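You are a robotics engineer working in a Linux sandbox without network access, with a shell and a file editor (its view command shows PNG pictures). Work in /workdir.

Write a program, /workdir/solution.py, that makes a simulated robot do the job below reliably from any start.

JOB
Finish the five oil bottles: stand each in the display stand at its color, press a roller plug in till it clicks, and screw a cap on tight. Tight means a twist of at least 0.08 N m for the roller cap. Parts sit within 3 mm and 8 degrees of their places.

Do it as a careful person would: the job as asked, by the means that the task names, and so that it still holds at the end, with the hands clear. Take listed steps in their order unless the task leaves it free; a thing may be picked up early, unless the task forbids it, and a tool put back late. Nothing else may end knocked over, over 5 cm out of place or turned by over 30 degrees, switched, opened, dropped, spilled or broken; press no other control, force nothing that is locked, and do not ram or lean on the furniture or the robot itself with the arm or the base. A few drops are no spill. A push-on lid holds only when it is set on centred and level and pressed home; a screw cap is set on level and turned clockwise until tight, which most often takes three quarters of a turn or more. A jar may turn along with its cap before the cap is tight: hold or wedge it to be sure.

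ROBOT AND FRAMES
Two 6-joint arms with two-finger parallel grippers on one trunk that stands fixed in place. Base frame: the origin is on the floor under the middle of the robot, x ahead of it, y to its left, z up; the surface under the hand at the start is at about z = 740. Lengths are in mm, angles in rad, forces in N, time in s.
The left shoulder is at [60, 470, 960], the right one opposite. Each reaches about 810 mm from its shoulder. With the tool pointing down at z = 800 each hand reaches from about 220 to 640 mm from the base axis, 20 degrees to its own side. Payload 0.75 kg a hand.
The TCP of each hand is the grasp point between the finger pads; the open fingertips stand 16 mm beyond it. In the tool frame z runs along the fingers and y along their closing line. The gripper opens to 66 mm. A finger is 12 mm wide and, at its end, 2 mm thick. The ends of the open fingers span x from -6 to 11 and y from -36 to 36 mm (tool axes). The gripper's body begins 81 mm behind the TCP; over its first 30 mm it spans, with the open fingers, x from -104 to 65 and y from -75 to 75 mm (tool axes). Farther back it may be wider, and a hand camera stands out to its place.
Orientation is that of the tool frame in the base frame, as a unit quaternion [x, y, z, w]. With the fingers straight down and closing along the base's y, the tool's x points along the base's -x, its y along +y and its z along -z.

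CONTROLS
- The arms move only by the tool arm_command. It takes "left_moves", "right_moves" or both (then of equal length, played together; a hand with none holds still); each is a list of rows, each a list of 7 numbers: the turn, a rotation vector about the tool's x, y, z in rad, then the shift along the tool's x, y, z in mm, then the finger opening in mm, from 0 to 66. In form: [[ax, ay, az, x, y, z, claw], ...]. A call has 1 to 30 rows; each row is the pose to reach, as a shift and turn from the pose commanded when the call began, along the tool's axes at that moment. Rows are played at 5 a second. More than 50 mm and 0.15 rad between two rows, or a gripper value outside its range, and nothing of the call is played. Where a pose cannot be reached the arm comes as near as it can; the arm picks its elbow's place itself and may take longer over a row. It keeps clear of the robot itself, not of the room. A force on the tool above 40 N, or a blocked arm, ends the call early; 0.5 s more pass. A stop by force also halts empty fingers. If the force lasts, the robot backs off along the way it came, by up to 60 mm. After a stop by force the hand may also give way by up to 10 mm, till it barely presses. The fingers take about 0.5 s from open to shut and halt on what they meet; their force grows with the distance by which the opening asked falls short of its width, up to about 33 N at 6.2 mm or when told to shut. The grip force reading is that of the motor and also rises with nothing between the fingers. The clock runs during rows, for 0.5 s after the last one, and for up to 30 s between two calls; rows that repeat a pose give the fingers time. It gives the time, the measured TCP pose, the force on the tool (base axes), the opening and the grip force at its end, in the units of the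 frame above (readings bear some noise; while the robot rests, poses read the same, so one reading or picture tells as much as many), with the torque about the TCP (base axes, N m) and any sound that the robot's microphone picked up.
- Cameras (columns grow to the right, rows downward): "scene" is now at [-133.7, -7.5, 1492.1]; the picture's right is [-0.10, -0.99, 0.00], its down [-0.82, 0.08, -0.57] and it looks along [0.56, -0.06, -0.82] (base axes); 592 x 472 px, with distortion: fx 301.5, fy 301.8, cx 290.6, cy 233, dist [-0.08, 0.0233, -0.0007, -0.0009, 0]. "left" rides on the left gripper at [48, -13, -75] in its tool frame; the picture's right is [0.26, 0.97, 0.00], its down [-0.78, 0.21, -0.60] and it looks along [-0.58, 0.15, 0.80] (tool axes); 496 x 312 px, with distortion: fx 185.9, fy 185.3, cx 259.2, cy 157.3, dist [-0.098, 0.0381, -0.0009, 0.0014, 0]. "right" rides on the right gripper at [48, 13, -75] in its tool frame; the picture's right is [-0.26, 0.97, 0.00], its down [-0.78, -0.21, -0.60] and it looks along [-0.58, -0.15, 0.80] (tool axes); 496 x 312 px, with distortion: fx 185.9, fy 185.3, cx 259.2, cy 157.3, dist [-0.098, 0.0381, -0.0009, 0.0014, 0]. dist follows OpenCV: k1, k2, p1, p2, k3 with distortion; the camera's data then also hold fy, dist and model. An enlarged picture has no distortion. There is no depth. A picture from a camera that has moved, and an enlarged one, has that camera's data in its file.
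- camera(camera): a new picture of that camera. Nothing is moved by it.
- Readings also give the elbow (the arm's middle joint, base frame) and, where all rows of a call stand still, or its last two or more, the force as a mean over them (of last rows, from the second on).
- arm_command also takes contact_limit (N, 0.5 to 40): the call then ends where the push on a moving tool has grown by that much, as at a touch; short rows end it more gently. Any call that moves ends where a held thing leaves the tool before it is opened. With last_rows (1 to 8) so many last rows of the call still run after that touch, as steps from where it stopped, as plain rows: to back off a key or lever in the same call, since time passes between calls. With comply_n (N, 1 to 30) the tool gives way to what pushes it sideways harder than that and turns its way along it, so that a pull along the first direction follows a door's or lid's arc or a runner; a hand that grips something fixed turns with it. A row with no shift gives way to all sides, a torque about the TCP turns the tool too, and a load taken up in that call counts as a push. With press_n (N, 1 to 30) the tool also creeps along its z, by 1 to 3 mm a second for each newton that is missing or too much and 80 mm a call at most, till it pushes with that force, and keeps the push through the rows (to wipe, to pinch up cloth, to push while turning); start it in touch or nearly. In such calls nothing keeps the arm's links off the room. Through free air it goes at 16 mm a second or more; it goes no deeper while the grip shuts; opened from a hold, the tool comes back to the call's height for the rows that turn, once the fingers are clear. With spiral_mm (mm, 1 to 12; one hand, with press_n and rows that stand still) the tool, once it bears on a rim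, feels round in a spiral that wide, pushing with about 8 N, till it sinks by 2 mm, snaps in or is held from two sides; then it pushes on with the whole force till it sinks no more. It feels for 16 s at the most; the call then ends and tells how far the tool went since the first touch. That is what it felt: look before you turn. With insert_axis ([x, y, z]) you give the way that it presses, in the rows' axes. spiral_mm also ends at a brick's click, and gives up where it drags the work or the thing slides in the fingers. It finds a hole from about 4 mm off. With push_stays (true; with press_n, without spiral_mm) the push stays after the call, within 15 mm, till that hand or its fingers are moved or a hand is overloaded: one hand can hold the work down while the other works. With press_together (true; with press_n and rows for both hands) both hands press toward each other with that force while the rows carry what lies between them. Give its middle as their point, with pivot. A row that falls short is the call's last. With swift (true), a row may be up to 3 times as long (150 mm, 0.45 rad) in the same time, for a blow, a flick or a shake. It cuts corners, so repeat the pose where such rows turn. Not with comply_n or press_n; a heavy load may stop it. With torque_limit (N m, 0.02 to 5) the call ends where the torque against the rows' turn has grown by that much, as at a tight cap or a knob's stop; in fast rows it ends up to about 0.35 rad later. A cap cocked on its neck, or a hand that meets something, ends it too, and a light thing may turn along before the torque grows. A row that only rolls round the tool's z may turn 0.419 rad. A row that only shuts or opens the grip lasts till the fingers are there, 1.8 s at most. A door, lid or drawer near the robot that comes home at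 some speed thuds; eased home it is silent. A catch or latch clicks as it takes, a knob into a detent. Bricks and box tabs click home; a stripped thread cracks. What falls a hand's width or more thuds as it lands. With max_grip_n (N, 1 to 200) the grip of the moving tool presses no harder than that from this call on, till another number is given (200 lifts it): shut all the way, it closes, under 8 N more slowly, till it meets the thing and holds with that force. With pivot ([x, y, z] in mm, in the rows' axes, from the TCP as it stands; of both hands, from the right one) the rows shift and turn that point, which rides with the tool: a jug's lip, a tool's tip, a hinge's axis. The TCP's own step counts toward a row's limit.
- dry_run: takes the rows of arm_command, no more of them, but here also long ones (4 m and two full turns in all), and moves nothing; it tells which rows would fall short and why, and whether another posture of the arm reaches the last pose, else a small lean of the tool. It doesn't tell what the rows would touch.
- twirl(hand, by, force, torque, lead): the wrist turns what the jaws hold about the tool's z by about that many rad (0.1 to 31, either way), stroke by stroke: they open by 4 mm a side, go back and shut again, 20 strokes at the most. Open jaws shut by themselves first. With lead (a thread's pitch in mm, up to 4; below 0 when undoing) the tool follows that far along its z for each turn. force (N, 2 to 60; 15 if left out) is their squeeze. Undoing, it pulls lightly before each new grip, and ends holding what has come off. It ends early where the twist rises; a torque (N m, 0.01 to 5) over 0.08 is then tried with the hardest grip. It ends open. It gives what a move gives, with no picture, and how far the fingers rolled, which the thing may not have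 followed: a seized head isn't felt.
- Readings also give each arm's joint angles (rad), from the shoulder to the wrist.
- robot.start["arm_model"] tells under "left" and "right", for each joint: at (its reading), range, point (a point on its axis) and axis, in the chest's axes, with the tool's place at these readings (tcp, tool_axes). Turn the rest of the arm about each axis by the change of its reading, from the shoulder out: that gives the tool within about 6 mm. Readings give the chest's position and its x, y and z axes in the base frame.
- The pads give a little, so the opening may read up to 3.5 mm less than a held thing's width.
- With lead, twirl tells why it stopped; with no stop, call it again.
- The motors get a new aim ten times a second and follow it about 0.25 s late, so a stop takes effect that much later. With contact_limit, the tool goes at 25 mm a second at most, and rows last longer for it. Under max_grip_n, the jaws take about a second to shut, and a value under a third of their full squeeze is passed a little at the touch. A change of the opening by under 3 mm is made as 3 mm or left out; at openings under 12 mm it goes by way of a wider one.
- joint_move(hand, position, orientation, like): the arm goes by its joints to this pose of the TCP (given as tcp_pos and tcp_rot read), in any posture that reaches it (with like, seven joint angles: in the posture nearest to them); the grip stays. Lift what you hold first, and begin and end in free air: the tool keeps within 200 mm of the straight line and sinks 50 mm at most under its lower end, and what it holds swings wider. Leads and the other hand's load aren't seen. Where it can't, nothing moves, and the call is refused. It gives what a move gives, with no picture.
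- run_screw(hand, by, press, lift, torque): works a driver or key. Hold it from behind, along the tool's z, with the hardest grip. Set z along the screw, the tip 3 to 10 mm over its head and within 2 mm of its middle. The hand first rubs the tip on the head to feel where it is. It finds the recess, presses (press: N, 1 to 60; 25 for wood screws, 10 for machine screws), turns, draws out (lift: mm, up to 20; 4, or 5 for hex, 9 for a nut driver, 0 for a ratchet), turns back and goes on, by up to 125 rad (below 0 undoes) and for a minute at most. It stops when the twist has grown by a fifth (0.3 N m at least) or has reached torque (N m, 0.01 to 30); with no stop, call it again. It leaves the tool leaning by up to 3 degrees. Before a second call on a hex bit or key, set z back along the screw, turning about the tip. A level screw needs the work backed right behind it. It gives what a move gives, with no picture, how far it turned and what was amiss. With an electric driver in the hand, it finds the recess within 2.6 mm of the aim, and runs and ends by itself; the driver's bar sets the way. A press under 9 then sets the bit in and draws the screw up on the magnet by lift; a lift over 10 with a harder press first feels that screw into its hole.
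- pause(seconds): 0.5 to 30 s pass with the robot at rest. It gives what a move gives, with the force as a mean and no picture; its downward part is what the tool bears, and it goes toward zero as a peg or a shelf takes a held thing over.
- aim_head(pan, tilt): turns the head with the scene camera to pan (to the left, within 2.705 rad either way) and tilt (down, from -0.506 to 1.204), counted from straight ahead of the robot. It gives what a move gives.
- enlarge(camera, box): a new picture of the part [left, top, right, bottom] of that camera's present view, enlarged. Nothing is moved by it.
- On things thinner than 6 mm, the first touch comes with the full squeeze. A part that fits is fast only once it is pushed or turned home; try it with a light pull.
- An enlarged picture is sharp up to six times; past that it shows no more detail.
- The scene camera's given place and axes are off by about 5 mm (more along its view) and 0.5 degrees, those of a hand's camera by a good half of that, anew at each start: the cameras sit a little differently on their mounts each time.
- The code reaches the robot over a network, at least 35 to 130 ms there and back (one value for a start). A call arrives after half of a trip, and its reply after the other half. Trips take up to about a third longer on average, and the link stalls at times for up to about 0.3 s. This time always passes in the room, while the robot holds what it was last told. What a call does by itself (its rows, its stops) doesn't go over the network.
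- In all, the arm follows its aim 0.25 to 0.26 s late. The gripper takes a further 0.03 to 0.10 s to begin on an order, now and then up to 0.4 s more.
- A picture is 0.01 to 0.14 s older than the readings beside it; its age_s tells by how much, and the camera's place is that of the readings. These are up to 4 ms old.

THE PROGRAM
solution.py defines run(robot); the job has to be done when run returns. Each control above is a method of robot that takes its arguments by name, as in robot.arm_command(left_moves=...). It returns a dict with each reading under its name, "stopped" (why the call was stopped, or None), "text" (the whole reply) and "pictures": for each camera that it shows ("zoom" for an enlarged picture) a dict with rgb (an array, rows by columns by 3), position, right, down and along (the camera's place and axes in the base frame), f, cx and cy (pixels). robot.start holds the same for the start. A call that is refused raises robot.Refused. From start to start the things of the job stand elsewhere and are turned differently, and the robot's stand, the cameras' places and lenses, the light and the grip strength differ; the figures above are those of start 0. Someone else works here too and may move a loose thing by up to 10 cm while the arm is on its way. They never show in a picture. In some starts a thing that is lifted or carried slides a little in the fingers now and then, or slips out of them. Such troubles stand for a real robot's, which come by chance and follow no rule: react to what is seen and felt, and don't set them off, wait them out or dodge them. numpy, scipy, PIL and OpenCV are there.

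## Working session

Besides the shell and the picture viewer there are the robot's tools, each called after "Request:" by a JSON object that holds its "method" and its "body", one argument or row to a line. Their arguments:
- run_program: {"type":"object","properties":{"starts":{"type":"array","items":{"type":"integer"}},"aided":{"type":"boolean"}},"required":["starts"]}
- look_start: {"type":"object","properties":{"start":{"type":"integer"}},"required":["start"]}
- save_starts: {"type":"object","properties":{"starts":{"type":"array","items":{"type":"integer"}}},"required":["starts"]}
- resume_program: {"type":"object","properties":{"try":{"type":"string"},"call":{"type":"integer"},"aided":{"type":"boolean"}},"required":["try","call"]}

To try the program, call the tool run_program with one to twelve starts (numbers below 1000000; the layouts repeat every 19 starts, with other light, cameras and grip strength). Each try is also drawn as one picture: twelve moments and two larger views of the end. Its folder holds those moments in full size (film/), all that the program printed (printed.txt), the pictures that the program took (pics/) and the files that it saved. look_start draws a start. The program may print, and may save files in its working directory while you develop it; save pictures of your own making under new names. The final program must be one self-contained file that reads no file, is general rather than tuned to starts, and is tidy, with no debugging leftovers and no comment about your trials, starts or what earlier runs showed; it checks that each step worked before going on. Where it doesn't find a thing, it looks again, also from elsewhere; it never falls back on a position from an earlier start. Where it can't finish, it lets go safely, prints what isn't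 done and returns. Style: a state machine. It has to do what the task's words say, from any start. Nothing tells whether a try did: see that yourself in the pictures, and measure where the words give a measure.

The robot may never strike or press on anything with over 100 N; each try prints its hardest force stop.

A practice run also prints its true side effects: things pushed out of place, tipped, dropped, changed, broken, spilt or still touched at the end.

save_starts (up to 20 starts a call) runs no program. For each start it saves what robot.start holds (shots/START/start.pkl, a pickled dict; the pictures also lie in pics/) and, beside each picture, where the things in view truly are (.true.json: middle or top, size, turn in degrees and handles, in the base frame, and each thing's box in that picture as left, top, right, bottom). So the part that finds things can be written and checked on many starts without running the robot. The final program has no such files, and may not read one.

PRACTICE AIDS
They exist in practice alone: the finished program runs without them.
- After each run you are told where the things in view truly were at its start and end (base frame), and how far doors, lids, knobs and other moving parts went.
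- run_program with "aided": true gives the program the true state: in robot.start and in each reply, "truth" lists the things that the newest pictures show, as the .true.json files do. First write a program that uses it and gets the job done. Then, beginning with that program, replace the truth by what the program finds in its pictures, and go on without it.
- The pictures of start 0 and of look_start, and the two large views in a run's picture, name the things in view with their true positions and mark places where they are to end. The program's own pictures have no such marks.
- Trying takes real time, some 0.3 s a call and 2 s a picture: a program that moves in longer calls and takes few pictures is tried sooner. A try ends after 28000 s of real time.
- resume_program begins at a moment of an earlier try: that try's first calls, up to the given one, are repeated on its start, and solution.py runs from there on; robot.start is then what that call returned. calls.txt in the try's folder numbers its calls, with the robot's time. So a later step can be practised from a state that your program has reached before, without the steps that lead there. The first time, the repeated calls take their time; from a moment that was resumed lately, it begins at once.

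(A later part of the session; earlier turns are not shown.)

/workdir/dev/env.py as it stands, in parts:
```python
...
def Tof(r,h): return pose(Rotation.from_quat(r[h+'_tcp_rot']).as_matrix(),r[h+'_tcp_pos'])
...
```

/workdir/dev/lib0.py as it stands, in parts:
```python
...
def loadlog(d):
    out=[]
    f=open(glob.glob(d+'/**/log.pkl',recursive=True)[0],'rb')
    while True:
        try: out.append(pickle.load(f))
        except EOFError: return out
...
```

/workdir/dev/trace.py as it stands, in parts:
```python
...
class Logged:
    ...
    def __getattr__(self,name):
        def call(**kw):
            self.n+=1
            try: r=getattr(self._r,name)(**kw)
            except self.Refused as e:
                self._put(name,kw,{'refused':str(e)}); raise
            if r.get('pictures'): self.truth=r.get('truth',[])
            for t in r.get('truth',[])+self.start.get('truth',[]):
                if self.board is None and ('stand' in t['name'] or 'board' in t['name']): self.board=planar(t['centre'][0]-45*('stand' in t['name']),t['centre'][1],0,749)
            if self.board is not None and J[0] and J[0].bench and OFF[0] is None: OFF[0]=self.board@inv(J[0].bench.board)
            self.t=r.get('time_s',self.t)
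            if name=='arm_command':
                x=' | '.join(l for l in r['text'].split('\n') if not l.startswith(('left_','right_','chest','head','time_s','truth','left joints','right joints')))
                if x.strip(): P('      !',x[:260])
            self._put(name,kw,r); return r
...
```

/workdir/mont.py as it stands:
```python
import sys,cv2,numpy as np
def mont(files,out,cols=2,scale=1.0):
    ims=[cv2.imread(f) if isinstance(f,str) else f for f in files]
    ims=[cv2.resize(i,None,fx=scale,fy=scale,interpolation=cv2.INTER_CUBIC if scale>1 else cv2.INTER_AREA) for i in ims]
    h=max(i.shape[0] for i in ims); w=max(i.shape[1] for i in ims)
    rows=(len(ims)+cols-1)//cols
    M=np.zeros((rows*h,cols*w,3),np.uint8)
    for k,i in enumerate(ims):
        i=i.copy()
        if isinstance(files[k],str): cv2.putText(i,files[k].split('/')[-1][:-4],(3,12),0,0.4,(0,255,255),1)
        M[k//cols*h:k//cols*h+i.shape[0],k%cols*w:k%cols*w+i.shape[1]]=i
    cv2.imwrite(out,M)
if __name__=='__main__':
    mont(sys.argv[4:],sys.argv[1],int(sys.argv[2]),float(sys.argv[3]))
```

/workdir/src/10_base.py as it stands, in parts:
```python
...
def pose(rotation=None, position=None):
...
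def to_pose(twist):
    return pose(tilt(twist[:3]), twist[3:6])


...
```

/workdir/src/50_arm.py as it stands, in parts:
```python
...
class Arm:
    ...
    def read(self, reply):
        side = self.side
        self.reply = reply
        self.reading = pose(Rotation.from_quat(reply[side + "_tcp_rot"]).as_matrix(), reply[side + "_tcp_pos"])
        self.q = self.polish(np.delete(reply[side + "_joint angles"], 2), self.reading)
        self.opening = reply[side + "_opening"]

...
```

Request:
{"method": "run_program", "body": {
  "starts": [57,58,59,60,61,62,63,64,65,66],
  "aided": true
}}

```text
start 57: the program ran to its end; ended at 2074 s after 862 calls; force stops 0; side effects: none; picture: runs/031_start57/film.png
truly, at the start (base frame, mm): lavender blend bottle middle [355.0, 134.0, 750.0], turned -88.0 degrees; mint blend bottle middle [417.0, 336.0, 774.0], turned 144.0 degrees; rose blend bottle middle [378.0, 89.0, 774.0], turned 31.0 degrees; lemon blend bottle middle [429.0, 217.0, 783.0], turned 104.0 degrees; juniper blend bottle middle [353.0, 198.0, 750.0], turned -91.0 degrees; roller plug middle [486.0, -40.0, 756.0], turned 166.0 degrees; roller cap middle [537.0, -185.0, 765.0], turned 0.0 degrees; roller plug middle [371.0, -102.0, 747.0], turned 89.0 degrees; roller cap middle [537.0, -235.0, 765.0], turned 0.0 degrees; roller plug middle [486.0, -163.0, 756.0], turned -125.0 degrees; roller cap middle [523.0, -312.0, 759.0], turned -83.0 degrees; roller plug middle [412.0, -210.0, 756.0], turned -76.0 degrees; roller cap middle [659.0, -132.0, 759.0], turned 64.0 degrees; roller plug middle [411.0, -276.0, 756.0], turned 136.0 degrees; roller cap middle [661.0, -201.0, 759.0], turned 35.0 degrees; bottling board middle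 [537.0, -10.0, 752.0], turned -90.0 degrees
truly, at the end (base frame, mm): lavender blend bottle middle [583.0, 84.0, 791.0], turned -124.0 degrees; mint blend bottle middle [585.0, 37.0, 791.0], turned 124.0 degrees; rose blend bottle middle [586.0, -10.0, 791.0], turned -67.0 degrees; lemon blend bottle middle [587.0, -57.0, 791.0], turned -178.0 degrees; juniper blend bottle middle [588.0, -104.0, 791.0], turned -43.0 degrees; roller cap middle [585.0, 37.0, 829.0], turned -99.0 degrees; roller cap middle [586.0, -10.0, 829.0], turned -150.0 degrees; roller cap middle [587.0, -57.0, 829.0], turned 15.0 degrees; roller cap middle [588.0, -104.0, 829.0], turned -20.0 degrees; roller cap middle [583.0, 84.0, 829.0], turned -69.0 degrees
All five bottles stand at their colours, plugged and capped.

start 58: the program ran to its end; ended at 4415 s after 1503 calls; force stops 1, the hardest at 40 N; side effects: roller plug0 on the floor; picture: runs/031_start58/film.png
truly, at the start (base frame, mm): lavender blend bottle middle [308.0, 154.0, 783.0], turned 16.0 degrees; mint blend bottle middle [405.0, 263.0, 783.0], turned 121.0 degrees; rose blend bottle middle [380.0, 6.0, 783.0], turned -163.0 degrees; lemon blend bottle middle [331.0, 240.0, 783.0], turned -94.0 degrees; juniper blend bottle middle [410.0, 189.0, 783.0], turned 103.0 degrees; roller plug middle [370.0, -64.0, 756.0], turned -65.0 degrees; roller cap middle [426.0, -158.0, 759.0], turned -6.0 degrees; roller plug middle [397.0, -116.0, 756.0], turned -97.0 degrees; roller cap middle [437.0, -235.0, 765.0], turned 0.0 degrees; roller plug middle [327.0, -191.0, 756.0], turned -21.0 degrees; roller cap middle [437.0, -285.0, 765.0], turned 0.0 degrees; roller plug middle [406.0,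 -210.0, 756.0], turned 88.0 degrees; roller cap middle [529.0, -192.0, 759.0], turned -27.0 degrees; roller plug middle [352.0, -345.0, 747.0], turned -125.0 degrees; roller cap middle [594.0, -251.0, 750.0], turned 88.0 degrees; display stand middle [482.0, -10.0, 763.0], turned -90.0 degrees
truly, at the end (base frame, mm): lavender blend bottle middle [487.0, 64.0, 791.0], turned -23.0 degrees; mint blend bottle middle [489.0, 17.0, 791.0], turned -85.0 degrees; rose blend bottle middle [491.0, -30.0, 791.0], turned 99.0 degrees; lemon blend bottle middle [493.0, -77.0, 791.0], turned 152.0 degrees; juniper blend bottle middle [495.0, -124.0, 791.0], turned -85.0 degrees; roller cap middle [425.0, -188.0, 759.0], turned -116.0 degrees; roller plug middle [434.0, -61.0, 756.0], turned 0.0 degrees; roller cap middle [523.0, -284.0, 765.0], turned 93.0 degrees; roller plug middle [321.0, -175.0, 756.0], turned -21.0 degrees; roller cap middle [462.0, -285.0, 765.0], turned 0.0 degrees; roller plug middle [491.0, -30.0, 830.0], turned 116.0 degrees; roller cap middle [529.0, -192.0, 759.0], turned -27.0 degrees; roller plug middle [483.0, -220.0, 756.0], turned -66.0 degrees; roller cap middle [594.0, -251.0, 750.0], turned 88.0 degrees; display stand middle [483.0, -30.0, 763.0], turned -88.0 degrees; bottling board middle [437.0, -10.0, 752.0], turned -90.0 degrees
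grasp: the right arm stopped in row 1 (right hand): the force on the tool passed its limit at 40 N (the readings are from after the stop); the commanded pose is now the measured one
grasp: the right arm stopped in row 5 (right hand): the held thing left the tool; the commanded pose is now the measured one
grasp: the fingers missed the plug
grasp: the right arm stopped in row 3 (right hand): the held thing left the tool; the commanded pose is now the measured one
grasp: the fingers missed the plug
grasp: the fingers missed the plug
grasp: the fingers missed the plug
grasp: the fingers missed the plug
grasp: the fingers missed the plug
grasp: the fingers missed the plug
grasp: the fingers missed the plug
grasp: the fingers missed the plug
grasp: the fingers missed the plug
grasp: the fingers missed the plug
grasp: the fingers missed the plug
grasp: the fingers missed the plug
grasp: the fingers missed the plug
grasp: the fingers missed the plug
insert: the bottle is not where it was
no bottle within reach is left for place 3
insert: the bottle is not where it was
insert: the bottle is not where it was

start 59: the program ran to its end; ended at 2415 s after 1040 calls; force stops 0; side effects: none; picture: runs/031_start59/film.png
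truly, at the start (base frame, mm): lavender blend bottle middle [348.0, 19.0, 783.0], turned 5.0 degrees; mint blend bottle middle [230.0, 207.0, 774.0], turned -147.0 degrees; rose blend bottle middle [269.0, -32.0, 783.0], turned 52.0 degrees; lemon blend bottle middle [212.0, 155.0, 750.0], turned 82.0 degrees; juniper blend bottle middle [235.0, 93.0, 774.0], turned 151.0 degrees; roller plug middle [309.0, -163.0, 756.0], turned 20.0 degrees; roller cap middle [366.0, -227.0, 759.0], turned 8.0 degrees; roller plug middle [333.0, -230.0, 756.0], turned -76.0 degrees; roller cap middle [412.0, -348.0, 759.0], turned -77.0 degrees; roller plug middle [253.0, -315.0, 756.0], turned -39.0 degrees; roller cap middle [387.0, -385.0, 765.0], turned 0.0 degrees; roller cap middle [462.0, -263.0, 759.0], turned 123.0 degrees; roller plug middle [253.0, -409.0, 756.0], turned -5.0 degrees; roller cap middle [457.0, -335.0, 765.0], turned 0.0 degrees; display stand middle [432.0, -110.0, 763.0], turned -90.0 degrees; bottling board middle [387.0, -110.0, 752.0], turned -90.0 degrees
truly, at the end (base frame, mm): lavender blend bottle middle [441.0, -14.0, 791.0], turned -81.0 degrees; mint blend bottle middle [441.0, -61.0, 791.0], turned -86.0 degrees; rose blend bottle middle [440.0, -108.0, 791.0], turned 2.0 degrees; lemon blend bottle middle [439.0, -155.0, 791.0], turned -154.0 degrees; juniper blend bottle middle [439.0, -202.0, 791.0], turned 48.0 degrees; roller cap middle [440.0, -108.0, 829.0], turned 29.0 degrees; roller cap middle [439.0, -202.0, 829.0], turned -125.0 degrees; roller cap middle [441.0, -61.0, 829.0], turned -122.0 degrees; roller cap middle [439.0, -155.0, 829.0], turned -122.0 degrees; roller cap middle [441.0, -14.0, 829.0], turned -158.0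 degrees
carry: the bottle does not sit in the fingers as expected
insert: the bottle is not where it was
insert: the bottle is not where it was
insert: the bottle is not where it was
insert: the bottle is not where it was
insert: the bottle is not where it was
insert: the bottle is not where it was
All five bottles stand at their colours, plugged and capped.

start 60: the program ran to its end; ended at 1886 s after 800 calls; force stops 0; side effects: none; picture: runs/031_start60/film.png
truly, at the start (base frame, mm): lavender blend bottle middle [265.0, 96.0, 783.0], turned 128.0 degrees; mint blend bottle middle [321.0, 305.0, 774.0], turned -165.0 degrees; rose blend bottle middle [251.0, 17.0, 783.0], turned 2.0 degrees; lemon blend bottle middle [273.0, 150.0, 783.0], turned 38.0 degrees; juniper blend bottle middle [317.0, 119.0, 787.0], turned 36.0 degrees; roller plug middle [340.0, -135.0, 756.0], turned 173.0 degrees; roller cap middle [366.0, -221.0, 759.0], turned 177.0 degrees; roller plug middle [271.0, -178.0, 756.0], turned -36.0 degrees; roller cap middle [387.0, -285.0, 765.0], turned 0.0 degrees; roller plug middle [302.0, -240.0, 765.0], turned 0.0 degrees; roller cap middle [374.0, -322.0, 759.0], turned 22.0 degrees; roller cap middle [455.0, -221.0, 759.0], turned -177.0 degrees; roller plug middle [302.0, -330.0, 765.0], turned 0.0 degrees; roller cap middle [511.0, -277.0, 759.0], turned -30.0 degrees; display stand middle [432.0, -60.0, 763.0], turned -90.0 degrees; bottling board middle [387.0, -60.0, 752.0], turned -90.0 degrees
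truly, at the end (base frame, mm): lavender blend bottle middle [434.0, 32.0, 791.0], turned -64.0 degrees; mint blend bottle middle [433.0, -15.0, 791.0], turned -109.0 degrees; rose blend bottle middle [432.0, -62.0, 791.0], turned 81.0 degrees; lemon blend bottle middle [432.0, -109.0, 791.0], turned -67.0 degrees; juniper blend bottle middle [431.0, -156.0, 791.0], turned -98.0 degrees; roller cap middle [432.0, -109.0, 829.0], turned 67.0 degrees; roller plug middle [432.0, -109.0, 830.0], turned 162.0 degrees; roller cap middle [433.0, -15.0, 829.0], turned -66.0 degrees; roller cap middle [434.0, 32.0, 829.0], turned -13.0 degrees; roller plug middle [431.0, -156.0, 830.0], turned -156.0 degrees; roller cap middle [431.0, -156.0, 829.0], turned 75.0 degrees; roller cap middle [432.0, -62.0, 829.0], turned 20.0 degrees
insert: the bottle is not where it was
insert: the bottle is not where it was
insert: the bottle is not where it was
All five bottles stand at their colours, plugged and capped.

start 61: the program ran to its end; ended at 3929 s after 1504 calls; force stops 0; side effects: none; picture: runs/031_start61/film.png
truly, at the start (base frame, mm): lavender blend bottle middle [228.0, 36.0, 783.0], turned -177.0 degrees; mint blend bottle middle [253.0, 245.0, 750.0], turned -179.0 degrees; rose blend bottle middle [235.0, -29.0, 783.0], turned -35.0 degrees; lemon blend bottle middle [312.0, 117.0, 783.0], turned 106.0 degrees; juniper blend bottle middle [200.0, 100.0, 783.0], turned 15.0 degrees; roller plug middle [224.0, -180.0, 756.0], turned -18.0 degrees; roller cap middle [337.0, -285.0, 765.0], turned 0.0 degrees; roller plug middle [313.0, -239.0, 756.0], turned 88.0 degrees; roller cap middle [337.0, -335.0, 765.0], turned 0.0 degrees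; roller plug middle [252.0, -290.0, 765.0], turned 0.0 degrees; roller cap middle [337.0, -385.0, 765.0], turned 0.0 degrees; roller plug middle [287.0, -367.0, 756.0], turned -146.0 degrees; roller cap middle [450.0, -250.0, 759.0], turned 155.0 degrees; roller plug middle [242.0, -462.0, 747.0], turned 8.0 degrees; roller cap middle [494.0, -333.0, 751.0], turned 86.0 degrees; display stand middle [382.0, -110.0, 763.0], turned -90.0 degrees
truly, at the end (base frame, mm): lavender blend bottle middle [390.0, -17.0, 791.0], turned 24.0 degrees; rose blend bottle middle [389.0, -111.0, 791.0], turned 134.0 degrees; lemon blend bottle middle [389.0, -157.0, 791.0], turned 106.0 degrees; juniper blend bottle middle [200.0, 100.0, 783.0], turned 15.0 degrees; roller plug middle [224.0, -180.0, 756.0], turned -18.0 degrees; roller cap middle [419.0, -332.0, 765.0], turned 2.0 degrees; roller plug middle [313.0, -239.0, 756.0], turned 88.0 degrees; roller cap middle [337.0, -335.0, 765.0], turned 0.0 degrees; roller plug middle [252.0, -290.0, 765.0], turned 0.0 degrees; roller cap middle [337.0, -385.0, 765.0], turned 0.0 degrees; roller plug middle [287.0, -367.0, 756.0], turned -146.0 degrees; roller cap middle [450.0, -250.0, 759.0], turned 155.0 degrees; roller plug middle [242.0, -462.0, 747.0], turned 8.0 degrees; roller cap middle [494.0, -333.0, 751.0], turned 86.0 degrees; display stand middle [381.0, -111.0, 763.0], turned -90.0 degrees; bottling board middle [337.0, -110.0, 752.0], turned -90.0 degrees
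grasp: the left arm stopped in row 6 (left hand): the held thing left the tool; the commanded pose is now the measured one
grasp: the fingers missed the bottle
grasp: the fingers missed the bottle
grasp: the fingers missed the bottle
grasp: the fingers missed the bottle
grasp: the fingers missed the bottle
grasp: the fingers missed the bottle
grasp: the fingers missed the bottle
grasp: the fingers missed the bottle
grasp: the fingers missed the bottle
grasp: the fingers missed the bottle
grasp: the fingers missed the bottle
grasp: the fingers missed the bottle
grasp: the fingers missed the bottle
grasp: the fingers missed the bottle
grasp: the fingers missed the bottle
grasp: the fingers missed the bottle
grasp: the fingers missed the bottle
grasp: the fingers missed the bottle
grasp: the fingers missed the bottle
grasp: the fingers missed the bottle
grasp: the fingers missed the bottle
grasp: the fingers missed the bottle
grasp: the fingers missed the bottle
grasp: the fingers missed the bottle
grasp: the fingers missed the bottle
grasp: the fingers missed the bottle
grasp: the fingers missed the bottle
grasp: the fingers missed the plug
grasp: the fingers missed the plug
grasp: the fingers missed the plug
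grasp: the fingers missed the plug
grasp: the fingers missed the plug
grasp: the fingers missed the plug
grasp: the fingers missed the plug
grasp: the fingers missed the plug
grasp: the fingers missed the plug
grasp: the fingers missed the plug
grasp: the fingers missed the plug
grasp: the fingers missed the plug
grasp: the fingers missed the plug

start 62: the program ran to its end; ended at 1887 s after 790 calls; force stops 0; side effects: none; picture: runs/031_start62/film.png
truly, at the start (base frame, mm): lavender blend bottle middle [219.0, 2.0, 774.0], turned -140.0 degrees; mint blend bottle middle [318.0, 179.0, 774.0], turned 138.0 degrees; rose blend bottle middle [286.0, -127.0, 783.0], turned 116.0 degrees; lemon blend bottle middle [230.0, 80.0, 774.0], turned 90.0 degrees; juniper blend bottle middle [269.0, 27.0, 783.0], turned -121.0 degrees; roller plug middle [279.0, -216.0, 756.0], turned -81.0 degrees; roller cap middle [342.0, -344.0, 759.0], turned 134.0 degrees; roller plug middle [229.0, -235.0, 747.0], turned 174.0 degrees; roller cap middle [348.0, -399.0, 759.0], turned -72.0 degrees; roller cap middle [363.0, -445.0, 759.0], turned -56.0 degrees; roller plug middle [266.0, -365.0, 756.0], turned 135.0 degrees; roller cap middle [427.0, -330.0, 759.0], turned -22.0 degrees; roller plug middle [268.0, -464.0, 756.0], turned -35.0 degrees; roller cap middle [517.0, -368.0, 759.0], turned 155.0 degrees; display stand middle [432.0, -160.0, 763.0], turned -90.0 degrees
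truly, at the end (base frame, mm): lavender blend bottle middle [441.0, -66.0, 791.0], turned -64.0 degrees; mint blend bottle middle [441.0, -114.0, 791.0], turned 15.0 degrees; rose blend bottle middle [441.0, -161.0, 791.0], turned 2.0 degrees; lemon blend bottle middle [441.0, -208.0, 791.0], turned 1.0 degrees; juniper blend bottle middle [442.0, -254.0, 791.0], turned 158.0 degrees; roller cap middle [441.0, -208.0, 829.0], turned 128.0 degrees; roller cap middle [442.0, -254.0, 829.0], turned 111.0 degrees; roller cap middle [441.0, -161.0, 829.0], turned 32.0 degrees; roller cap middle [441.0, -66.0, 829.0], turned 37.0 degrees; roller cap middle [441.0, -114.0, 829.0], turned 32.0 degrees
All five bottles stand at their colours, plugged and capped.

start 63: the program ran to its end; ended at 5163 s after 1452 calls; force stops 1, the hardest at 54 N; side effects: none; picture: runs/031_start63/film.png
truly, at the start (base frame, mm): lavender blend bottle middle [303.0, 108.0, 774.0], turned 14.0 degrees; mint blend bottle middle [328.0, 215.0, 774.0], turned -102.0 degrees; rose blend bottle middle [432.0, 33.0, 783.0], turned -138.0 degrees; lemon blend bottle middle [372.0, 193.0, 783.0], turned 92.0 degrees; juniper blend bottle middle [368.0, 141.0, 783.0], turned -93.0 degrees; roller plug middle [333.0, -85.0, 747.0], turned 42.0 degrees; roller cap middle [487.0, -185.0, 765.0], turned 0.0 degrees; roller plug middle [454.0, -116.0, 756.0], turned -6.0 degrees; roller cap middle [472.0, -258.0, 759.0], turned 150.0 degrees; roller plug middle [356.0, -192.0, 756.0], turned 53.0 degrees; roller cap middle [481.0, -360.0, 750.0], turned -64.0 degrees; roller plug middle [431.0, -226.0, 756.0], turned -46.0 degrees; roller cap middle [600.0, -193.0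, 759.0], turned -132.0 degrees; roller plug middle [370.0, -348.0, 747.0], turned 10.0 degrees; roller cap middle [542.0, -305.0, 759.0], turned 145.0 degrees; bottling board middle [487.0, -10.0, 752.0], turned -90.0 degrees
truly, at the end (base frame, mm): lavender blend bottle middle [545.0, 91.0, 791.0], turned -145.0 degrees; mint blend bottle middle [546.0, 44.0, 791.0], turned -11.0 degrees; rose blend bottle middle [615.0, -192.0, 759.0], turned -160.0 degrees; lemon blend bottle middle [549.0, -50.0, 791.0], turned -126.0 degrees; juniper blend bottle middle [550.0, -98.0, 791.0], turned -143.0 degrees; roller plug middle [333.0, -85.0, 747.0], turned 42.0 degrees; roller cap middle [499.0, -181.0, 765.0], turned 1.0 degrees; roller plug middle [523.0, -244.0, 756.0], turned -164.0 degrees; roller cap middle [484.0, -254.0, 759.0], turned 152.0 degrees; roller plug middle [367.0, -192.0, 756.0], turned 54.0 degrees; roller cap middle [481.0, -360.0, 750.0], turned -64.0 degrees; roller plug middle [444.0, -223.0, 756.0], turned -45.0 degrees; roller cap middle [636.0, -173.0, 759.0], turned 28.0 degrees; roller plug middle [370.0, -348.0, 747.0], turned 10.0 degrees; roller cap middle [556.0, -299.0, 759.0], turned 146.0 degrees
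insert: the plug does not sit in the fingers as expected
check: the right arm stopped in row 3 (right hand): the force on the tool passed its limit at 54 N (the readings are from after the stop); the commanded pose is now the measured one
grasp: the fingers missed the bottle
grasp: the fingers missed the bottle
grasp: the fingers missed the bottle
grasp: the fingers missed the bottle
no bottle within reach is left for place 3
grasp: the fingers missed the plug
grasp: the fingers missed the plug
grasp: the fingers missed the plug
grasp: the fingers missed the plug
grasp: the fingers missed the plug
grasp: the fingers missed the plug
grasp: the fingers missed the plug
grasp: the fingers missed the plug
grasp: the fingers missed the plug
grasp: the fingers missed the plug
grasp: the fingers missed the plug
grasp: the fingers missed the plug
grasp: the fingers missed the plug
grasp: the fingers missed the plug
grasp: the fingers missed the plug
grasp: the fingers missed the plug
grasp: the fingers missed the plug
grasp: the fingers missed the plug
grasp: the fingers missed the plug
grasp: the fingers missed the plug
Not done: place 1 has no bottle; place 2 has no bottle; place 3 has no bottle; place 4 has no bottle; place 5 has no plug

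start 64: the program ran to its end; ended at 3122 s after 1502 calls; force stops 0; side effects: roller plug3 on the floor; picture: runs/031_start64/film.png
truly, at the start (base frame, mm): lavender blend bottle middle [329.0, 29.0, 783.0], turned -143.0 degrees; mint blend bottle middle [332.0, 206.0, 783.0], turned 156.0 degrees; rose blend bottle middle [308.0, -59.0, 783.0], turned -33.0 degrees; lemon blend bottle middle [259.0, 116.0, 750.0], turned 90.0 degrees; juniper blend bottle middle [367.0, 69.0, 787.0], turned 36.0 degrees; roller plug middle [311.0, -150.0, 756.0], turned -94.0 degrees; roller cap middle [406.0, -235.0, 759.0], turned 23.0 degrees; roller plug middle [308.0, -253.0, 756.0], turned -151.0 degrees; roller cap middle [390.0, -361.0, 759.0], turned 12.0 degrees; roller plug middle [352.0, -290.0, 765.0], turned 0.0 degrees; roller cap middle [391.0, -409.0, 759.0], turned -151.0 degrees; roller plug middle [329.0, -393.0, 756.0], turned -5.0 degrees; roller cap middle [472.0, -285.0, 759.0], turned 112.0 degrees; roller plug middle [349.0, -445.0, 747.0], turned 174.0 degrees; roller cap middle [468.0, -338.0, 759.0], turned -53.0 degrees; bottling board middle [437.0, -110.0, 752.0], turned -90.0 degrees
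truly, at the end (base frame, mm): lavender blend bottle middle [491.0, -8.0, 791.0], turned -124.0 degrees; mint blend bottle middle [490.0, -55.0, 791.0], turned -64.0 degrees; rose blend bottle middle [490.0, -102.0, 791.0], turned -34.0 degrees; lemon blend bottle middle [489.0, -149.0, 791.0], turned 56.0 degrees; juniper blend bottle middle [489.0, -196.0, 791.0], turned 65.0 degrees; roller plug middle [489.0, -149.0, 830.0], turned 170.0 degrees; roller cap middle [500.0, -383.0, 765.0], turned 33.0 degrees; roller plug middle [491.0, -8.0, 830.0], turned 90.0 degrees; roller cap middle [388.0, -355.0, 759.0], turned 11.0 degrees; roller plug middle [490.0, -55.0, 830.0], turned 59.0 degrees; roller cap middle [389.0, -402.0, 759.0], turned -152.0 degrees; roller cap middle [468.0, -273.0, 759.0], turned 111.0 degrees; roller plug middle [490.0, -102.0, 830.0], turned 82.0 degrees; roller cap middle [457.0, -320.0, 759.0], turned -51.0 degrees; display stand middle [482.0, -102.0, 763.0], turned -91.0 degrees; bottling board middle [437.0, -103.0, 752.0], turned -90.0 degrees
insert: the bottle is not where it was
grasp: the right arm stopped in row 3 (right hand): the held thing left the tool; the commanded pose is now the measured one
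no plug within reach is left for place 1
carry: the cap does not sit in the fingers as expected
insert: the cap would not go in
insert: the cap would not go in
insert: the cap would not go in
insert: the cap would not go in
insert: the cap would not go in
insert: the cap would not go in
insert: the cap would not go in
insert: the cap would not go in
insert: the cap would not go in
insert: the cap would not go in
insert: the cap would not go in
insert: the cap would not go in
insert: the cap would not go in
insert: the bottle is not where it was
insert: the cap would not go in
insert: the cap would not go in
insert: the cap would not go in
insert: the cap would not go in
insert: the cap would not go in
insert: the cap would not go in
insert: the cap would not go in
insert: the cap would not go in
insert: the cap would not go in
insert: the cap would not go in
insert: the cap would not go in
insert: the cap would not go in
insert: the cap would not go in

start 65: the program ran to its end; ended at 1705 s after 734 calls; force stops 0; side effects: none; picture: runs/031_start65/film.png
truly, at the start (base frame, mm): lavender blend bottle middle [369.0, 2.0, 783.0], turned -84.0 degrees; mint blend bottle middle [373.0, 178.0, 783.0], turned -92.0 degrees; rose blend bottle middle [331.0, -23.0, 774.0], turned 147.0 degrees; lemon blend bottle middle [355.0, 114.0, 783.0], turned -4.0 degrees; juniper blend bottle middle [302.0, 77.0, 750.0], turned -90.0 degrees; roller plug middle [402.0, -200.0, 765.0], turned 0.0 degrees; roller cap middle [479.0, -262.0, 759.0], turned 154.0 degrees; roller plug middle [335.0, -239.0, 747.0], turned -7.0 degrees; roller cap middle [434.0, -326.0, 759.0], turned -179.0 degrees; roller plug middle [402.0, -290.0, 765.0], turned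 0.0 degrees; roller cap middle [493.0, -458.0, 750.0], turned 6.0 degrees; roller plug middle [356.0, -353.0, 756.0], turned -126.0 degrees; roller cap middle [557.0, -285.0, 765.0], turned 0.0 degrees; roller plug middle [318.0, -374.0, 747.0], turned -176.0 degrees; roller cap middle [517.0, -324.0, 759.0], turned -83.0 degrees; bottling board middle [487.0, -110.0, 752.0], turned -90.0 degrees
truly, at the end (base frame, mm): lavender blend bottle middle [538.0, -16.0, 791.0], turned 135.0 degrees; mint blend bottle middle [538.0, -63.0, 791.0], turned 107.0 degrees; rose blend bottle middle [539.0, -110.0, 791.0], turned 124.0 degrees; lemon blend bottle middle [538.0, -157.0, 791.0], turned -147.0 degrees; juniper blend bottle middle [539.0, -204.0, 791.0], turned 52.0 degrees; roller plug middle [538.0, -157.0, 830.0], turned 116.0 degrees; roller cap middle [538.0, -157.0, 829.0], turned 3.0 degrees; roller cap middle [539.0, -204.0, 829.0], turned 107.0 degrees; roller plug middle [539.0, -110.0, 830.0], turned -133.0 degrees; roller cap middle [538.0, -63.0, 829.0], turned -21.0 degrees; roller plug middle [538.0, -16.0, 830.0], turned -7.0 degrees; roller cap middle [538.0, -16.0, 829.0], turned -120.0 degrees; roller cap middle [539.0, -110.0, 829.0], turned 5.0 degrees
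All five bottles stand at their colours, plugged and capped.

start 66: the program ran to its end; ended at 2899 s after 1319 calls; force stops 0; side effects: none; picture: runs/031_start66/film.png
truly, at the start (base frame, mm): lavender blend bottle middle [278.0, 39.0, 783.0], turned 19.0 degrees; mint blend bottle middle [256.0, 272.0, 774.0], turned 37.0 degrees; rose blend bottle middle [285.0, -22.0, 783.0], turned -77.0 degrees; lemon blend bottle middle [256.0, 169.0, 783.0], turned 100.0 degrees; juniper blend bottle middle [350.0, 113.0, 783.0], turned 134.0 degrees; roller plug middle [323.0, -125.0, 756.0], turned -147.0 degrees; roller cap middle [386.0, -208.0, 759.0], turned 179.0 degrees; roller plug middle [351.0, -188.0, 756.0], turned 31.0 degrees; roller cap middle [414.0, -270.0, 759.0], turned 98.0 degrees; roller plug middle [302.0, -240.0, 765.0], turned 0.0 degrees; roller cap middle [371.0, -367.0, 759.0], turned 109.0 degrees; roller plug middle [302.0, -285.0, 765.0], turned 0.0 degrees; roller cap middle [520.0, -194.0, 759.0], turned -53.0 degrees; roller plug middle [267.0, -354.0, 756.0], turned -108.0 degrees; roller cap middle [512.0, -312.0, 759.0], turned -177.0 degrees; display stand middle [432.0, -60.0, 763.0], turned -90.0 degrees
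truly, at the end (base frame, mm): lavender blend bottle middle [425.0, 25.0, 791.0], turned 74.0 degrees; mint blend bottle middle [428.0, -22.0, 791.0], turned -32.0 degrees; rose blend bottle middle [430.0, -69.0, 791.0], turned -62.0 degrees; lemon blend bottle middle [433.0, -116.0, 791.0], turned -54.0 degrees; juniper blend bottle middle [435.0, -163.0, 791.0], turned 26.0 degrees; roller cap middle [385.0, -209.0, 759.0], turned 178.0 degrees; roller plug middle [433.0, -116.0, 830.0], turned -20.0 degrees; roller cap middle [428.0, -22.0, 829.0], turned -3.0 degrees; roller plug middle [425.0, 25.0, 830.0], turned 56.0 degrees; roller cap middle [433.0, -116.0, 829.0], turned 23.0 degrees; roller plug middle [428.0, -22.0, 830.0], turned 131.0 degrees; roller cap middle [435.0, -163.0, 829.0], turned 27.0 degrees; roller plug middle [430.0, -69.0, 830.0], turned -70.0 degrees; roller cap middle [430.0, -69.0, 829.0], turned 20.0 degrees
insert: the bottle is not where it was
insert: the bottle is not where it was
insert: the bottle is not where it was
insert: the bottle is not where it was
insert: the bottle is not where it was
insert: the bottle is not where it was
Not done: place 5 has no bottle
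```

```bash
cd /workdir; du -sh runs; df -h . | tail -1; for s in 57 59 60 62 65 66; do echo == $s; grep -A3 "TIGHTEN" runs/031_start$s/out.txt | grep "by " | tr '\n' ';'; echo; grep "examine.*rel" runs/031_start$s/out.txt | awk '{printf "%s:%s/%s/%s  ",$3,$5,$7,$NF}'; echo; done
```

```text
2.1G	runs
/dev/vda        252G  3.6G   78G   5% /
== 57
 512    by left lean 40 cost 1.3 open 35; 599    by right lean 46 cost 1.5 open 35; 676    by right lean 40 cost 1.1 open 35; 758    by left lean 32 cost 1.0 open 35; 842    by right lean 32 cost 1.0 open 35;
2:4/5.3/-83  3:4/5.4/137  3:4/0.7/-120  3:5/-0.0/137  2:4/1.0/51  2:4/0.1/-54  2:5/-0.1/-83  1:4/5.3/-167  1:4/0.7/-58  1:5/-0.1/-166  4:4/5.3/55  4:4/0.4/110  4:5/-0.1/54  0:4/5.3/23  0:4/0.3/69  0:5/-0.1/23  0:5/-0.0/23  1:5/-0.1/-167  2:5/-0.0/-83  3:5/-0.0/137  4:5/-0.0/55  
== 59
 670    by right lean 12 cost 1.0 open 35; 748    by right lean 12 cost 1.0 open 35; 828    by right lean 0 cost 1.0 open 35; 928    by right lean 0 cost 1.0 open 35;1021    by right lean 0 cost 1.0 open 35;
4:4/5.3/-77  4:4/0.3/-25  4:5/-0.1/-76  3:4/5.3/-37  3:4/0.5/49  3:5/-0.1/-36  2:4/5.2/27  2:4/0.5/115  2:5/-0.1/27  1:4/5.3/31  1:4/0.5/112  1:5/-0.1/32  0:4/5.3/-173  0:4/0.5/-92  0:5/-0.1/-173  0:5/-0.1/-173  1:5/-0.1/32  2:5/-0.1/27  3:5/-0.1/-36  4:5/-0.1/-77  
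== 60
 429    by right lean 24 cost 1.0 open 35; 489    by left lean 12 cost 1.0 open 35; 579    by right lean 12 cost 1.0 open 35; 683    by right lean 0 cost 1.0 open 35; 780    by right lean 0 cost 1.0 open 35;
3:4/5.3/43  3:4/0.2/77  3:5/-0.1/43  4:4/5.3/51  4:4/0.4/102  4:5/0.0/51  2:4/5.3/-61  2:4/0.5/14  2:5/-0.0/-61  1:4/5.3/135  1:4/0.7/-131  1:5/-0.1/135  0:4/5.3/173  0:4/0.6/-104  0:5/0.0/173  0:5/-0.1/173  1:5/-0.1/134  2:5/-0.1/-61  3:5/-0.1/43  4:5/-0.0/51  
== 62
 502    by right lean 0 cost 1.0 open 35; 566    by right lean 0 cost 1.0 open 35; 626    by right lean 0 cost 1.0 open 35; 706    by right lean 0 cost 1.0 open 35; 771    by right lean 0 cost 1.0 open 35;
4:4/5.4/100  4:4/0.5/177  4:5/0.0/101  3:4/5.3/18  3:4/0.6/96  3:5/-0.1/17  2:4/5.3/30  2:4/0.6/110  2:5/0.0/30  1:4/5.3/127  1:4/0.6/-142  1:5/-0.0/127  0:4/5.3/-47  0:4/0.6/41  0:5/-0.0/-47  0:5/-0.0/-47  1:5/-0.0/127  2:5/-0.0/30  3:5/-0.0/17  4:5/-0.0/101  
== 65
 430    by right lean 40 cost 1.1 open 35; 501    by right lean 32 cost 1.0 open 35; 565    by right lean 24 cost 1.0 open 35; 638    by right lean 12 cost 1.0 open 35; 715    by right lean 12 cost 1.0 open 35;
4:4/5.4/106  4:4/0.4/167  4:5/-0.0/106  3:4/5.4/-128  3:4/0.3/-84  3:5/-0.1/-128  2:4/5.3/-118  2:4/0.6/-30  2:5/-0.1/-119  1:4/5.3/150  1:4/0.3/-156  1:5/-0.1/149  0:4/5.3/55  0:4/0.6/142  0:5/-0.1/55  0:5/-0.1/55  1:5/-0.1/150  2:5/-0.1/-119  3:5/-0.0/-128  4:5/-0.0/105  
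== 66
1062    by right lean 12 cost 1.0 open 35;1141    by right lean 0 cost 1.0 open 35;1229    by right lean 0 cost 1.0 open 35;1299    by right lean 0 cost 1.0 open 35;
3:4/5.3/29  3:4/0.3/78  3:5/-0.0/30  2:4/5.3/81  2:4/0.6/167  2:5/-0.1/82  1:4/5.2/77  1:4/0.5/156  1:5/-0.1/78  0:4/5.3/1  0:4/0.6/84  0:5/0.0/1  0:5/-0.0/1  1:5/-0.1/77  2:5/-0.1/82  3:5/-0.0/29  
```

```bash
cd /workdir && f=runs/031_start58/out.txt; n=$(grep -n TROUBLE $f | head -1 | cut -d: -f1); sed -n "$((n-14)),$((n+75))p" $f | cut -c1-230
```

```text
 242       line [ 0.2 -0.2  0.3]
 243       line [0.4 0.6 3.4]
 250       ! heard: snap
 251    press True sank [-0.6 -0.4 -7.7] steps 7
 252 CHECK t583 
 255    examine 2 stage 3 gap 0.0 bottle [  0.8   0.3 791.0] t0 plug [  0.8   0.3 830.0] t0 stand [483.0 -11.0 763.0] t0
 255 APPROACH t587 p 347,-351L144 0.69 -> shelf p 513,-296L-90 0.00 right cost 1.4 lean 90 skew 0 open 26
 257    no locate
 258    obs =p 348,-351L145 0.73;
 258 GRASP t599 p 348,-351L145 0.73 -> shelf p 513,-296L-90 0.00 right cost 1.3 lean 90 skew 0 open 26
 260    no locate
 261    fit grasp share 0.80/171 [0.4 1.4] [-1.1  0.1  0.5] err [-0.1  0.0  1.4] tilt 93/94
 263       line [0.9 0.4 3.9]
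 266       ! stops so far: 1, the hardest at 40 N | stopped in row 1 (right hand): the force on the tool passed its limit at 40 N (the readings are from after the stop); the commanded pose is now the measured one
 266 TROUBLE the right arm stopped in row 1 (right hand): the force on the tool passed its limit at 40 N (the readings are from after the stop); the commanded pose is now the measured one
 266 RECOVER t617 
 267       ! stops so far: 1, the hardest at 40 N
 268       ! stops so far: 1, the hardest at 40 N
 270    examine 3 stage 1 gap 0.0 bottle [  0.3   0.4 791.0] t0 stand [483.0 -11.0 763.0] t0
 270 SURVEY t628 
 271       ! stops so far: 1, the hardest at 40 N
 272       ! stops so far: 1, the hardest at 40 N
 273    obs
 274    obs =p 434,-70L-69 0.70; =p 366,-70L-155 0.64;
 275    obs =c 432,-291S 0.94/2.6; =c 432,-241S 0.94/2.6; =c 421,-164L-95 0.72/0.2; =p 434,-69L-69 0.70; =p 366,-70L-155 0.67; =p 323,-197L-112 0.60;
 276    obs =c 432,-291S 0.94/2.7; =c 432,-241S 0.94/2.7; =p 348,-350L145 0.68; =p 323,-197L-114 0.61;
 277    obs
 278    obs
 279    obs =c 432,-241S 0.92/2.9; =c 422,-164L-95 0.83/0.1; =c 525,-198L-114 0.75/0.3; =c 589,-258L0 0.70/1.4; =p 434,-69L-70 0.71;
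 280    obs =c 432,-292S 0.94/2.8; =c 432,-241S 0.94/3.0; =c 525,-198L-114 0.74/0.2; =c 589,-258L0 0.69/1.8;
 280 APPROACH t636 p 348,-350L145 0.68 -> shelf p 513,-296L-90 0.00 right cost 1.5 lean 90 skew 0 open 25
 281       ! stops so far: 1, the hardest at 40 N
 282    no locate
 283    obs =p 349,-349L145 0.73;
 283 GRASP t675 p 349,-349L145 0.73 -> shelf p 513,-296L-90 0.00 right cost 1.7 lean 90 skew 0 open 26
 284       ! stops so far: 1, the hardest at 40 N
 285    no locate
 286    fit grasp share 0.76/165 [0.4 0.4] [-0.9  0.2  0.3] err [-0.1 -0.3  1.3] tilt 93/94
 287       ! stops so far: 1, the hardest at 40 N
 288       ! stops so far: 1, the hardest at 40 N
 289       ! stops so far: 1, the hardest at 40 N
 290       ! stops so far: 1, the hardest at 40 N
 291       ! stops so far: 1, the hardest at 40 N
 291       line [3.8 2.9 3.8]
 292       ! stops so far: 1, the hardest at 40 N
 293       ! stops so far: 1, the hardest at 40 N
 294       ! stops so far: 1, the hardest at 40 N
 295       ! stops so far: 1, the hardest at 40 N | stopped in row 5 (right hand): the held thing left the tool; the commanded pose is now the measured one
 295 TROUBLE the right arm stopped in row 5 (right hand): the held thing left the tool; the commanded pose is now the measured one
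 295 RECOVER t700 
 296       ! stops so far: 1, the hardest at 40 N
 297       ! stops so far: 1, the hardest at 40 N
 299    examine 3 stage 1 gap 0.0 bottle [  0.3   0.4 791.0] t0 stand [483.0 -11.0 763.0] t0
 299 SURVEY t709 
 300       ! stops so far: 1, the hardest at 40 N
 301       ! stops so far: 1, the hardest at 40 N
 302    obs
 303    obs =p 434,-69L-69 0.72; =p 366,-70L-155 0.66;
 304    obs =c 432,-291S 0.94/2.9; =c 432,-241S 0.94/3.1; =c 421,-164L-95 0.72/0.1; =p 434,-69L-69 0.71; =p 366,-70L-155 0.69; =p 323,-197L-111 0.67;
 305    obs =c 432,-241S 0.94/3.0; =c 432,-291S 0.94/3.0; +p 361,-457L160 0.71; =p 323,-197L-110 0.67;
 306    obs
 307    obs
 308    obs =c 432,-241S 0.93/3.1; =c 422,-164L-94 0.82/0.1; =c 525,-198L-114 0.75/0.2; =c 589,-258L0 0.70/2.1; =p 434,-69L-70 0.71;
 309    obs =c 432,-241S 0.94/3.2; =c 432,-291S 0.94/3.1; =c 524,-198L-115 0.75/0.2; =c 589,-258L0 0.69/2.3; =p 361,-457L160 0.72;
 309 APPROACH t717 p 361,-457L160 0.72 -> shelf p 513,-296L-90 0.00 right cost 1.2 lean 105 skew 0 open 29
 310       ! stops so far: 1, the hardest at 40 N
 311    no locate
 312    obs =p 362,-456L159 0.72;
 312 GRASP t757 p 362,-456L159 0.72 -> shelf p 513,-296L-90 0.00 right cost 1.2 lean 105 skew -0 open 29
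 313       ! stops so far: 1, the hardest at 40 N
 314    no locate
 315    fit grasp share 0.65/140 [-0.3  0.9] [-1.1  0.3 -0.6] err [ 0.4 -0.7  1.6] tilt 93/93
 316       ! stops so far: 1, the hardest at 40 N
 317       ! stops so far: 1, the hardest at 40 N
 318       ! stops so far: 1, the hardest at 40 N
 319       ! stops so far: 1, the hardest at 40 N
 320       ! stops so far: 1, the hardest at 40 N
 320       line [5.0 1.6 4.8]
 321       ! stops so far: 1, the hardest at 40 N
 322       ! stops so far: 1, the hardest at 40 N
 323       ! stops so far: 1, the hardest at 40 N
 324       ! stops so far: 1, the hardest at 40 N
 324 CARRY t782 opening 12.9
 324 PUT_DOWN t782 
 325       ! stops so far: 1, the hardest at 40 N
 326       ! stops so far: 1, the hardest at 40 N
 327       ! stops so far: 1, the hardest at 40 N
 327       line [2.6 1.6 6.5]
 328       ! stops so far: 1, the hardest at 40 N
 328 APPROACH t800 p 513,-296L-90 0.72 -> 3 right cost 0.1 lean 51 skew 0 open 29
```

```bash
cd /workdir && sed -i "s/'left joints','right joints')/'left joints','right joints','stops so far')/" dev/trace.py && cat > dev/t_calls.py <<'EOF'
exec(open('/workdir/dev/env.py').read())
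np.set_printoptions(precision=1)
d,h,a,b=sys.argv[1],sys.argv[2],int(sys.argv[3]),int(sys.argv[4])
lg=loadlog(d); c=Tof(lg[0][3],h)
for n,name,kw,r in lg:
    if 'refused' in r or name.startswith('note'): continue
    if name=='joint_move' and kw['hand']==h: c=pose(Rotation.from_quat(kw['orientation']).as_matrix(),kw['position'])
    elif name=='arm_command' and h+'_moves' in kw: c=c@to_pose(np.array(kw[h+'_moves'][-1][:6]))
    else: continue
    T=Tof(r,h)
    if a<=n<=b: print(n,name[:3],len(kw.get(h+'_moves',[])),T[:3,3],'T-c',(T-c)[:3,3],'F',np.array(r[h+'_wrist_force']),'op',r[h+'_opening'],r[h+'_grip_force'],(r['stopped'] or '')[:60])
    if r['stopped']: c=T
EOF
python3 dev/t_calls.py runs/031_start58 right 236 296; grep -v "stops so far" runs/031_start58/out.txt | grep " line" | head -40 | awk '{printf "%s ",$0}' | sed 's/  */ /g'
```

```text
236 arm 12 [ 511.6 -306.9  873.3] T-c [ -7.4  -1.6 -23.1] F [-0.3 -0.3 -6.8] op 12.9 32.9 
238 arm 28 [477.2  -0.4 864.8] T-c [ 0.5 -1.0 -4.4] F [1.4 4.0 3.3] op 12.9 33.1 
242 arm 4 [475.9  -2.1 859.2] T-c [ 0.7 -1.9 -4.2] F [2.6 3.9 2.8] op 12.9 33.1 
243 arm 5 [475.9  -1.3 853.7] T-c [-1.1  0.6 -1.1] F [0.1 0.7 5.9] op 12.9 32.6 
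244 arm 4 [475.3  -1.8 852.2] T-c [0.2 0.8 1.4] F [-3.0 -4.2  6.9] op 12.9 33.0 
245 arm 4 [474.9  -1.7 851.9] T-c [0.8 2.0 8.3] F [-1.2 -2.2 10.3] op 12.9 32.9 
246 arm 4 [475.0  -1.4 851.0] T-c [ 1.7  3.6 14.4] F [-0.7 -0.1 12.8] op 12.9 32.5 
247 arm 4 [475.0  -1.4 850.5] T-c [ 2.4  5.1 20.8] F [-6.1 -8.0 17.9] op 12.9 32.9 
248 arm 4 [475.1  -1.7 850.2] T-c [ 3.4  6.3 27.4] F [-4.3 -5.7 19.4] op 12.9 32.4 
249 arm 4 [475.6  -1.6 849.7] T-c [ 4.8  7.9 33.8] F [ -7.8 -12.4  23.3] op 12.9 32.5 
250 arm 4 [475.0  -1.5 845.5] T-c [ 5.5  9.5 36.5] F [-6.1 -9.5 22.6] op 12.9 33.2 
251 arm 3 [475.3  -1.7 846.0] T-c [ -2.0  -3.4 -16.2] F [0.2 1.8 0.6] op 12.9 32.9 
252 arm 8 [475.1  -1.7 881.4] T-c [ -4.1  -5.2 -34.7] F [-1.0 -1.0 -5.8] op 28.9 0.0 
253 arm 18 [450.7 -21.1 882.1] T-c [ -2.5  -2.3 -27.9] F [ 8.5 13.4 -2.2] op 65.9 0.0 
256 arm 20 [ 345.4 -340.7  879.5] T-c [-1.3 -0.5 -8.2] F [ 9.1  6.1 -3.0] op 65.9 0.0 
259 arm 13 [ 353.8 -343.0  803.4] T-c [-0.0  0.8  0.4] F [3.1 1.9 5.2] op 32.9 0.0 
262 arm 8 [ 352.1 -341.8  776.5] T-c [-0.4 -0.8 -0.0] F [3.0 0.0 5.7] op 26.6 0.0 
263 arm 5 [ 352.7 -341.4  765.7] T-c [ 0.2 -0.7  3.0] F [-2.3 -2.8 18.5] op 26.3 0.1 
264 arm 3 [ 352.8 -341.3  765.6] T-c [ 0.2 -0.5  2.9] F [-3.3 -2.7 20.0] op 26.3 0.2 
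265 arm 3 [ 352.8 -341.3  765.6] T-c [ 0.1 -0.3  2.9] F [-2.4 -2.3 19.4] op 26.3 0.0 
266 arm 3 [ 354.1 -339.9  767.2] T-c [1.4 1.1 4.5] F [ 1.4 -0.2 10.8] op 11.1 33.7 stopped in row 1 (right hand): the force on the tool passed 
267 arm 15 [ 355.4 -340.0  881.6] T-c [ -4.8  -1.6 -10.8] F [-0.9 -0.4 -8.1] op 19.6 0.1 
268 arm 26 [451.7  29.1 892.6] T-c [-1.1 -2.3 -1.6] F [-10.4 -16.9  -0.1] op 65.9 0.0 
271 arm 30 [ 303.9 -516.1 1000.0] T-c [ 2.9 -1.0 -4.4] F [ 9.7 -1.0  3.2] op 65.9 0.1 
272 arm 3 [ 303.5 -516.2  999.8] T-c [ 2.5 -1.1 -4.6] F [9.2 0.3 1.7] op 65.9 0.1 
281 arm 21 [ 348.5 -337.9  883.3] T-c [2.5 0.8 4.0] F [ 2.7 -0.1  5.3] op 65.9 0.2 
284 arm 13 [ 360.5 -341.3  806.2] T-c [3.1 2.3 2.7] F [2.2 0.8 5.1] op 31.8 0.1 
287 arm 9 [ 359.8 -339.7  781.0] T-c [3.4 1.7 4.3] F [ 3.0 -0.2  4.3] op 25.9 0.0 
288 arm 3 [ 357.9 -340.2  780.0] T-c [2.1 2.8 3.4] F [-1.8  0.1  2.7] op 25.9 0.2 
289 arm 3 [ 357.9 -341.6  779.8] T-c [1.7 1.8 3.2] F [-3.6 -1.3  2.6] op 25.9 0.1 
290 arm 3 [ 358.4 -340.3  779.6] T-c [1.9 1.1 2.9] F [ 0.6 -0.7  3.2] op 25.9 0.0 
291 arm 6 [ 359.5 -339.2  765.8] T-c [3.0 1.8 3.0] F [0.6 0.1 5.3] op 26.3 0.0 
292 arm 3 [ 359.4 -339.1  765.8] T-c [3.8 2.5 3.1] F [-1.4 -0.8  6.5] op 26.3 0.3 
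293 arm 3 [ 358.7 -339.6  765.8] T-c [2.7 3.1 3.1] F [-2.8 -0.4  3.9] op 26.3 0.7 
294 arm 3 [ 358.4 -340.0  765.7] T-c [2.4 2.7 3.0] F [ 0.2 -0.2  2.7] op 13.3 33.2 
295 arm 13 [ 361.4 -338.4  815.9] T-c [ -2.9   0.2 -83.4] F [ 2.8  1.1 -0.3] op 0.0 23.8 stopped in row 5 (right hand): the held thing left the tool;
296 arm 11 [ 364.3 -337.6  885.5] T-c [-3.1 -1.5 -8.3] F [-1.3 -0.7 -7.8] op 8.1 0.1 
 58 line [ 1.1 -0.3 0.4] 66 line [-0.6 -0.5 -2.3] 69 line [ 0.3 0.2 -0.7] 70 line [0.4 0.2 1.5] 85 line [ 0.3 -0.3 0.7] 93 line [-0.7 0.4 -4.8] 98 line [-0.6 0.2 -0.2] 99 line [-0.4 0.3 1.3] 112 line [-0.1 -0.9 1.5] 120 line [ 0.7 -0.1 1.1] 125 line [-0.4 0.6 -1.5] 126 line [-0.0 -0.0 1.0] 138 line [0.1 0.2 0.5] 145 line [ 0.4 -0.9 1.9] 150 line [ 1.6 -2.7 7.4] 154 line [-0.1 -0.1 1.2] 155 line [ 0.3 -0.3 1.9] 156 line [ 0.6 -0.2 1.3] 168 line [ 0.2 -0.2 0.5] 173 line [-0.5 -0.4 2.4] 186 line [-0.4 -0.0 0.2] 194 line [0.0 0.1 1.1] 195 line [ 0.2 -0.1 -0.2] 196 line [0.0 0.0 1.8] 221 line [ 0.4 -0.2 -0.5] 225 line [ 0.6 -0.8 1.6] 234 line [-0.3 0.5 -0.0] 242 line [ 0.2 -0.2 0.3] 243 line [0.4 0.6 3.4] 263 line [0.9 0.4 3.9] 291 line [3.8 2.9 3.8] 320 line [5.0 1.6 4.8] 327 line [2.6 1.6 6.5] 339 line [4.8 1.8 7.9] 366 line [2.7 2.0 7.3] 395 line [ 3.7 2.6 11.0] 424 line [ 3.0 3.4 10.3] 453 line [ 4.1 2.9 11.6] 481 line [4.7 4.2 9.2] 510 line [4.5 3.2 9.8] 
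```

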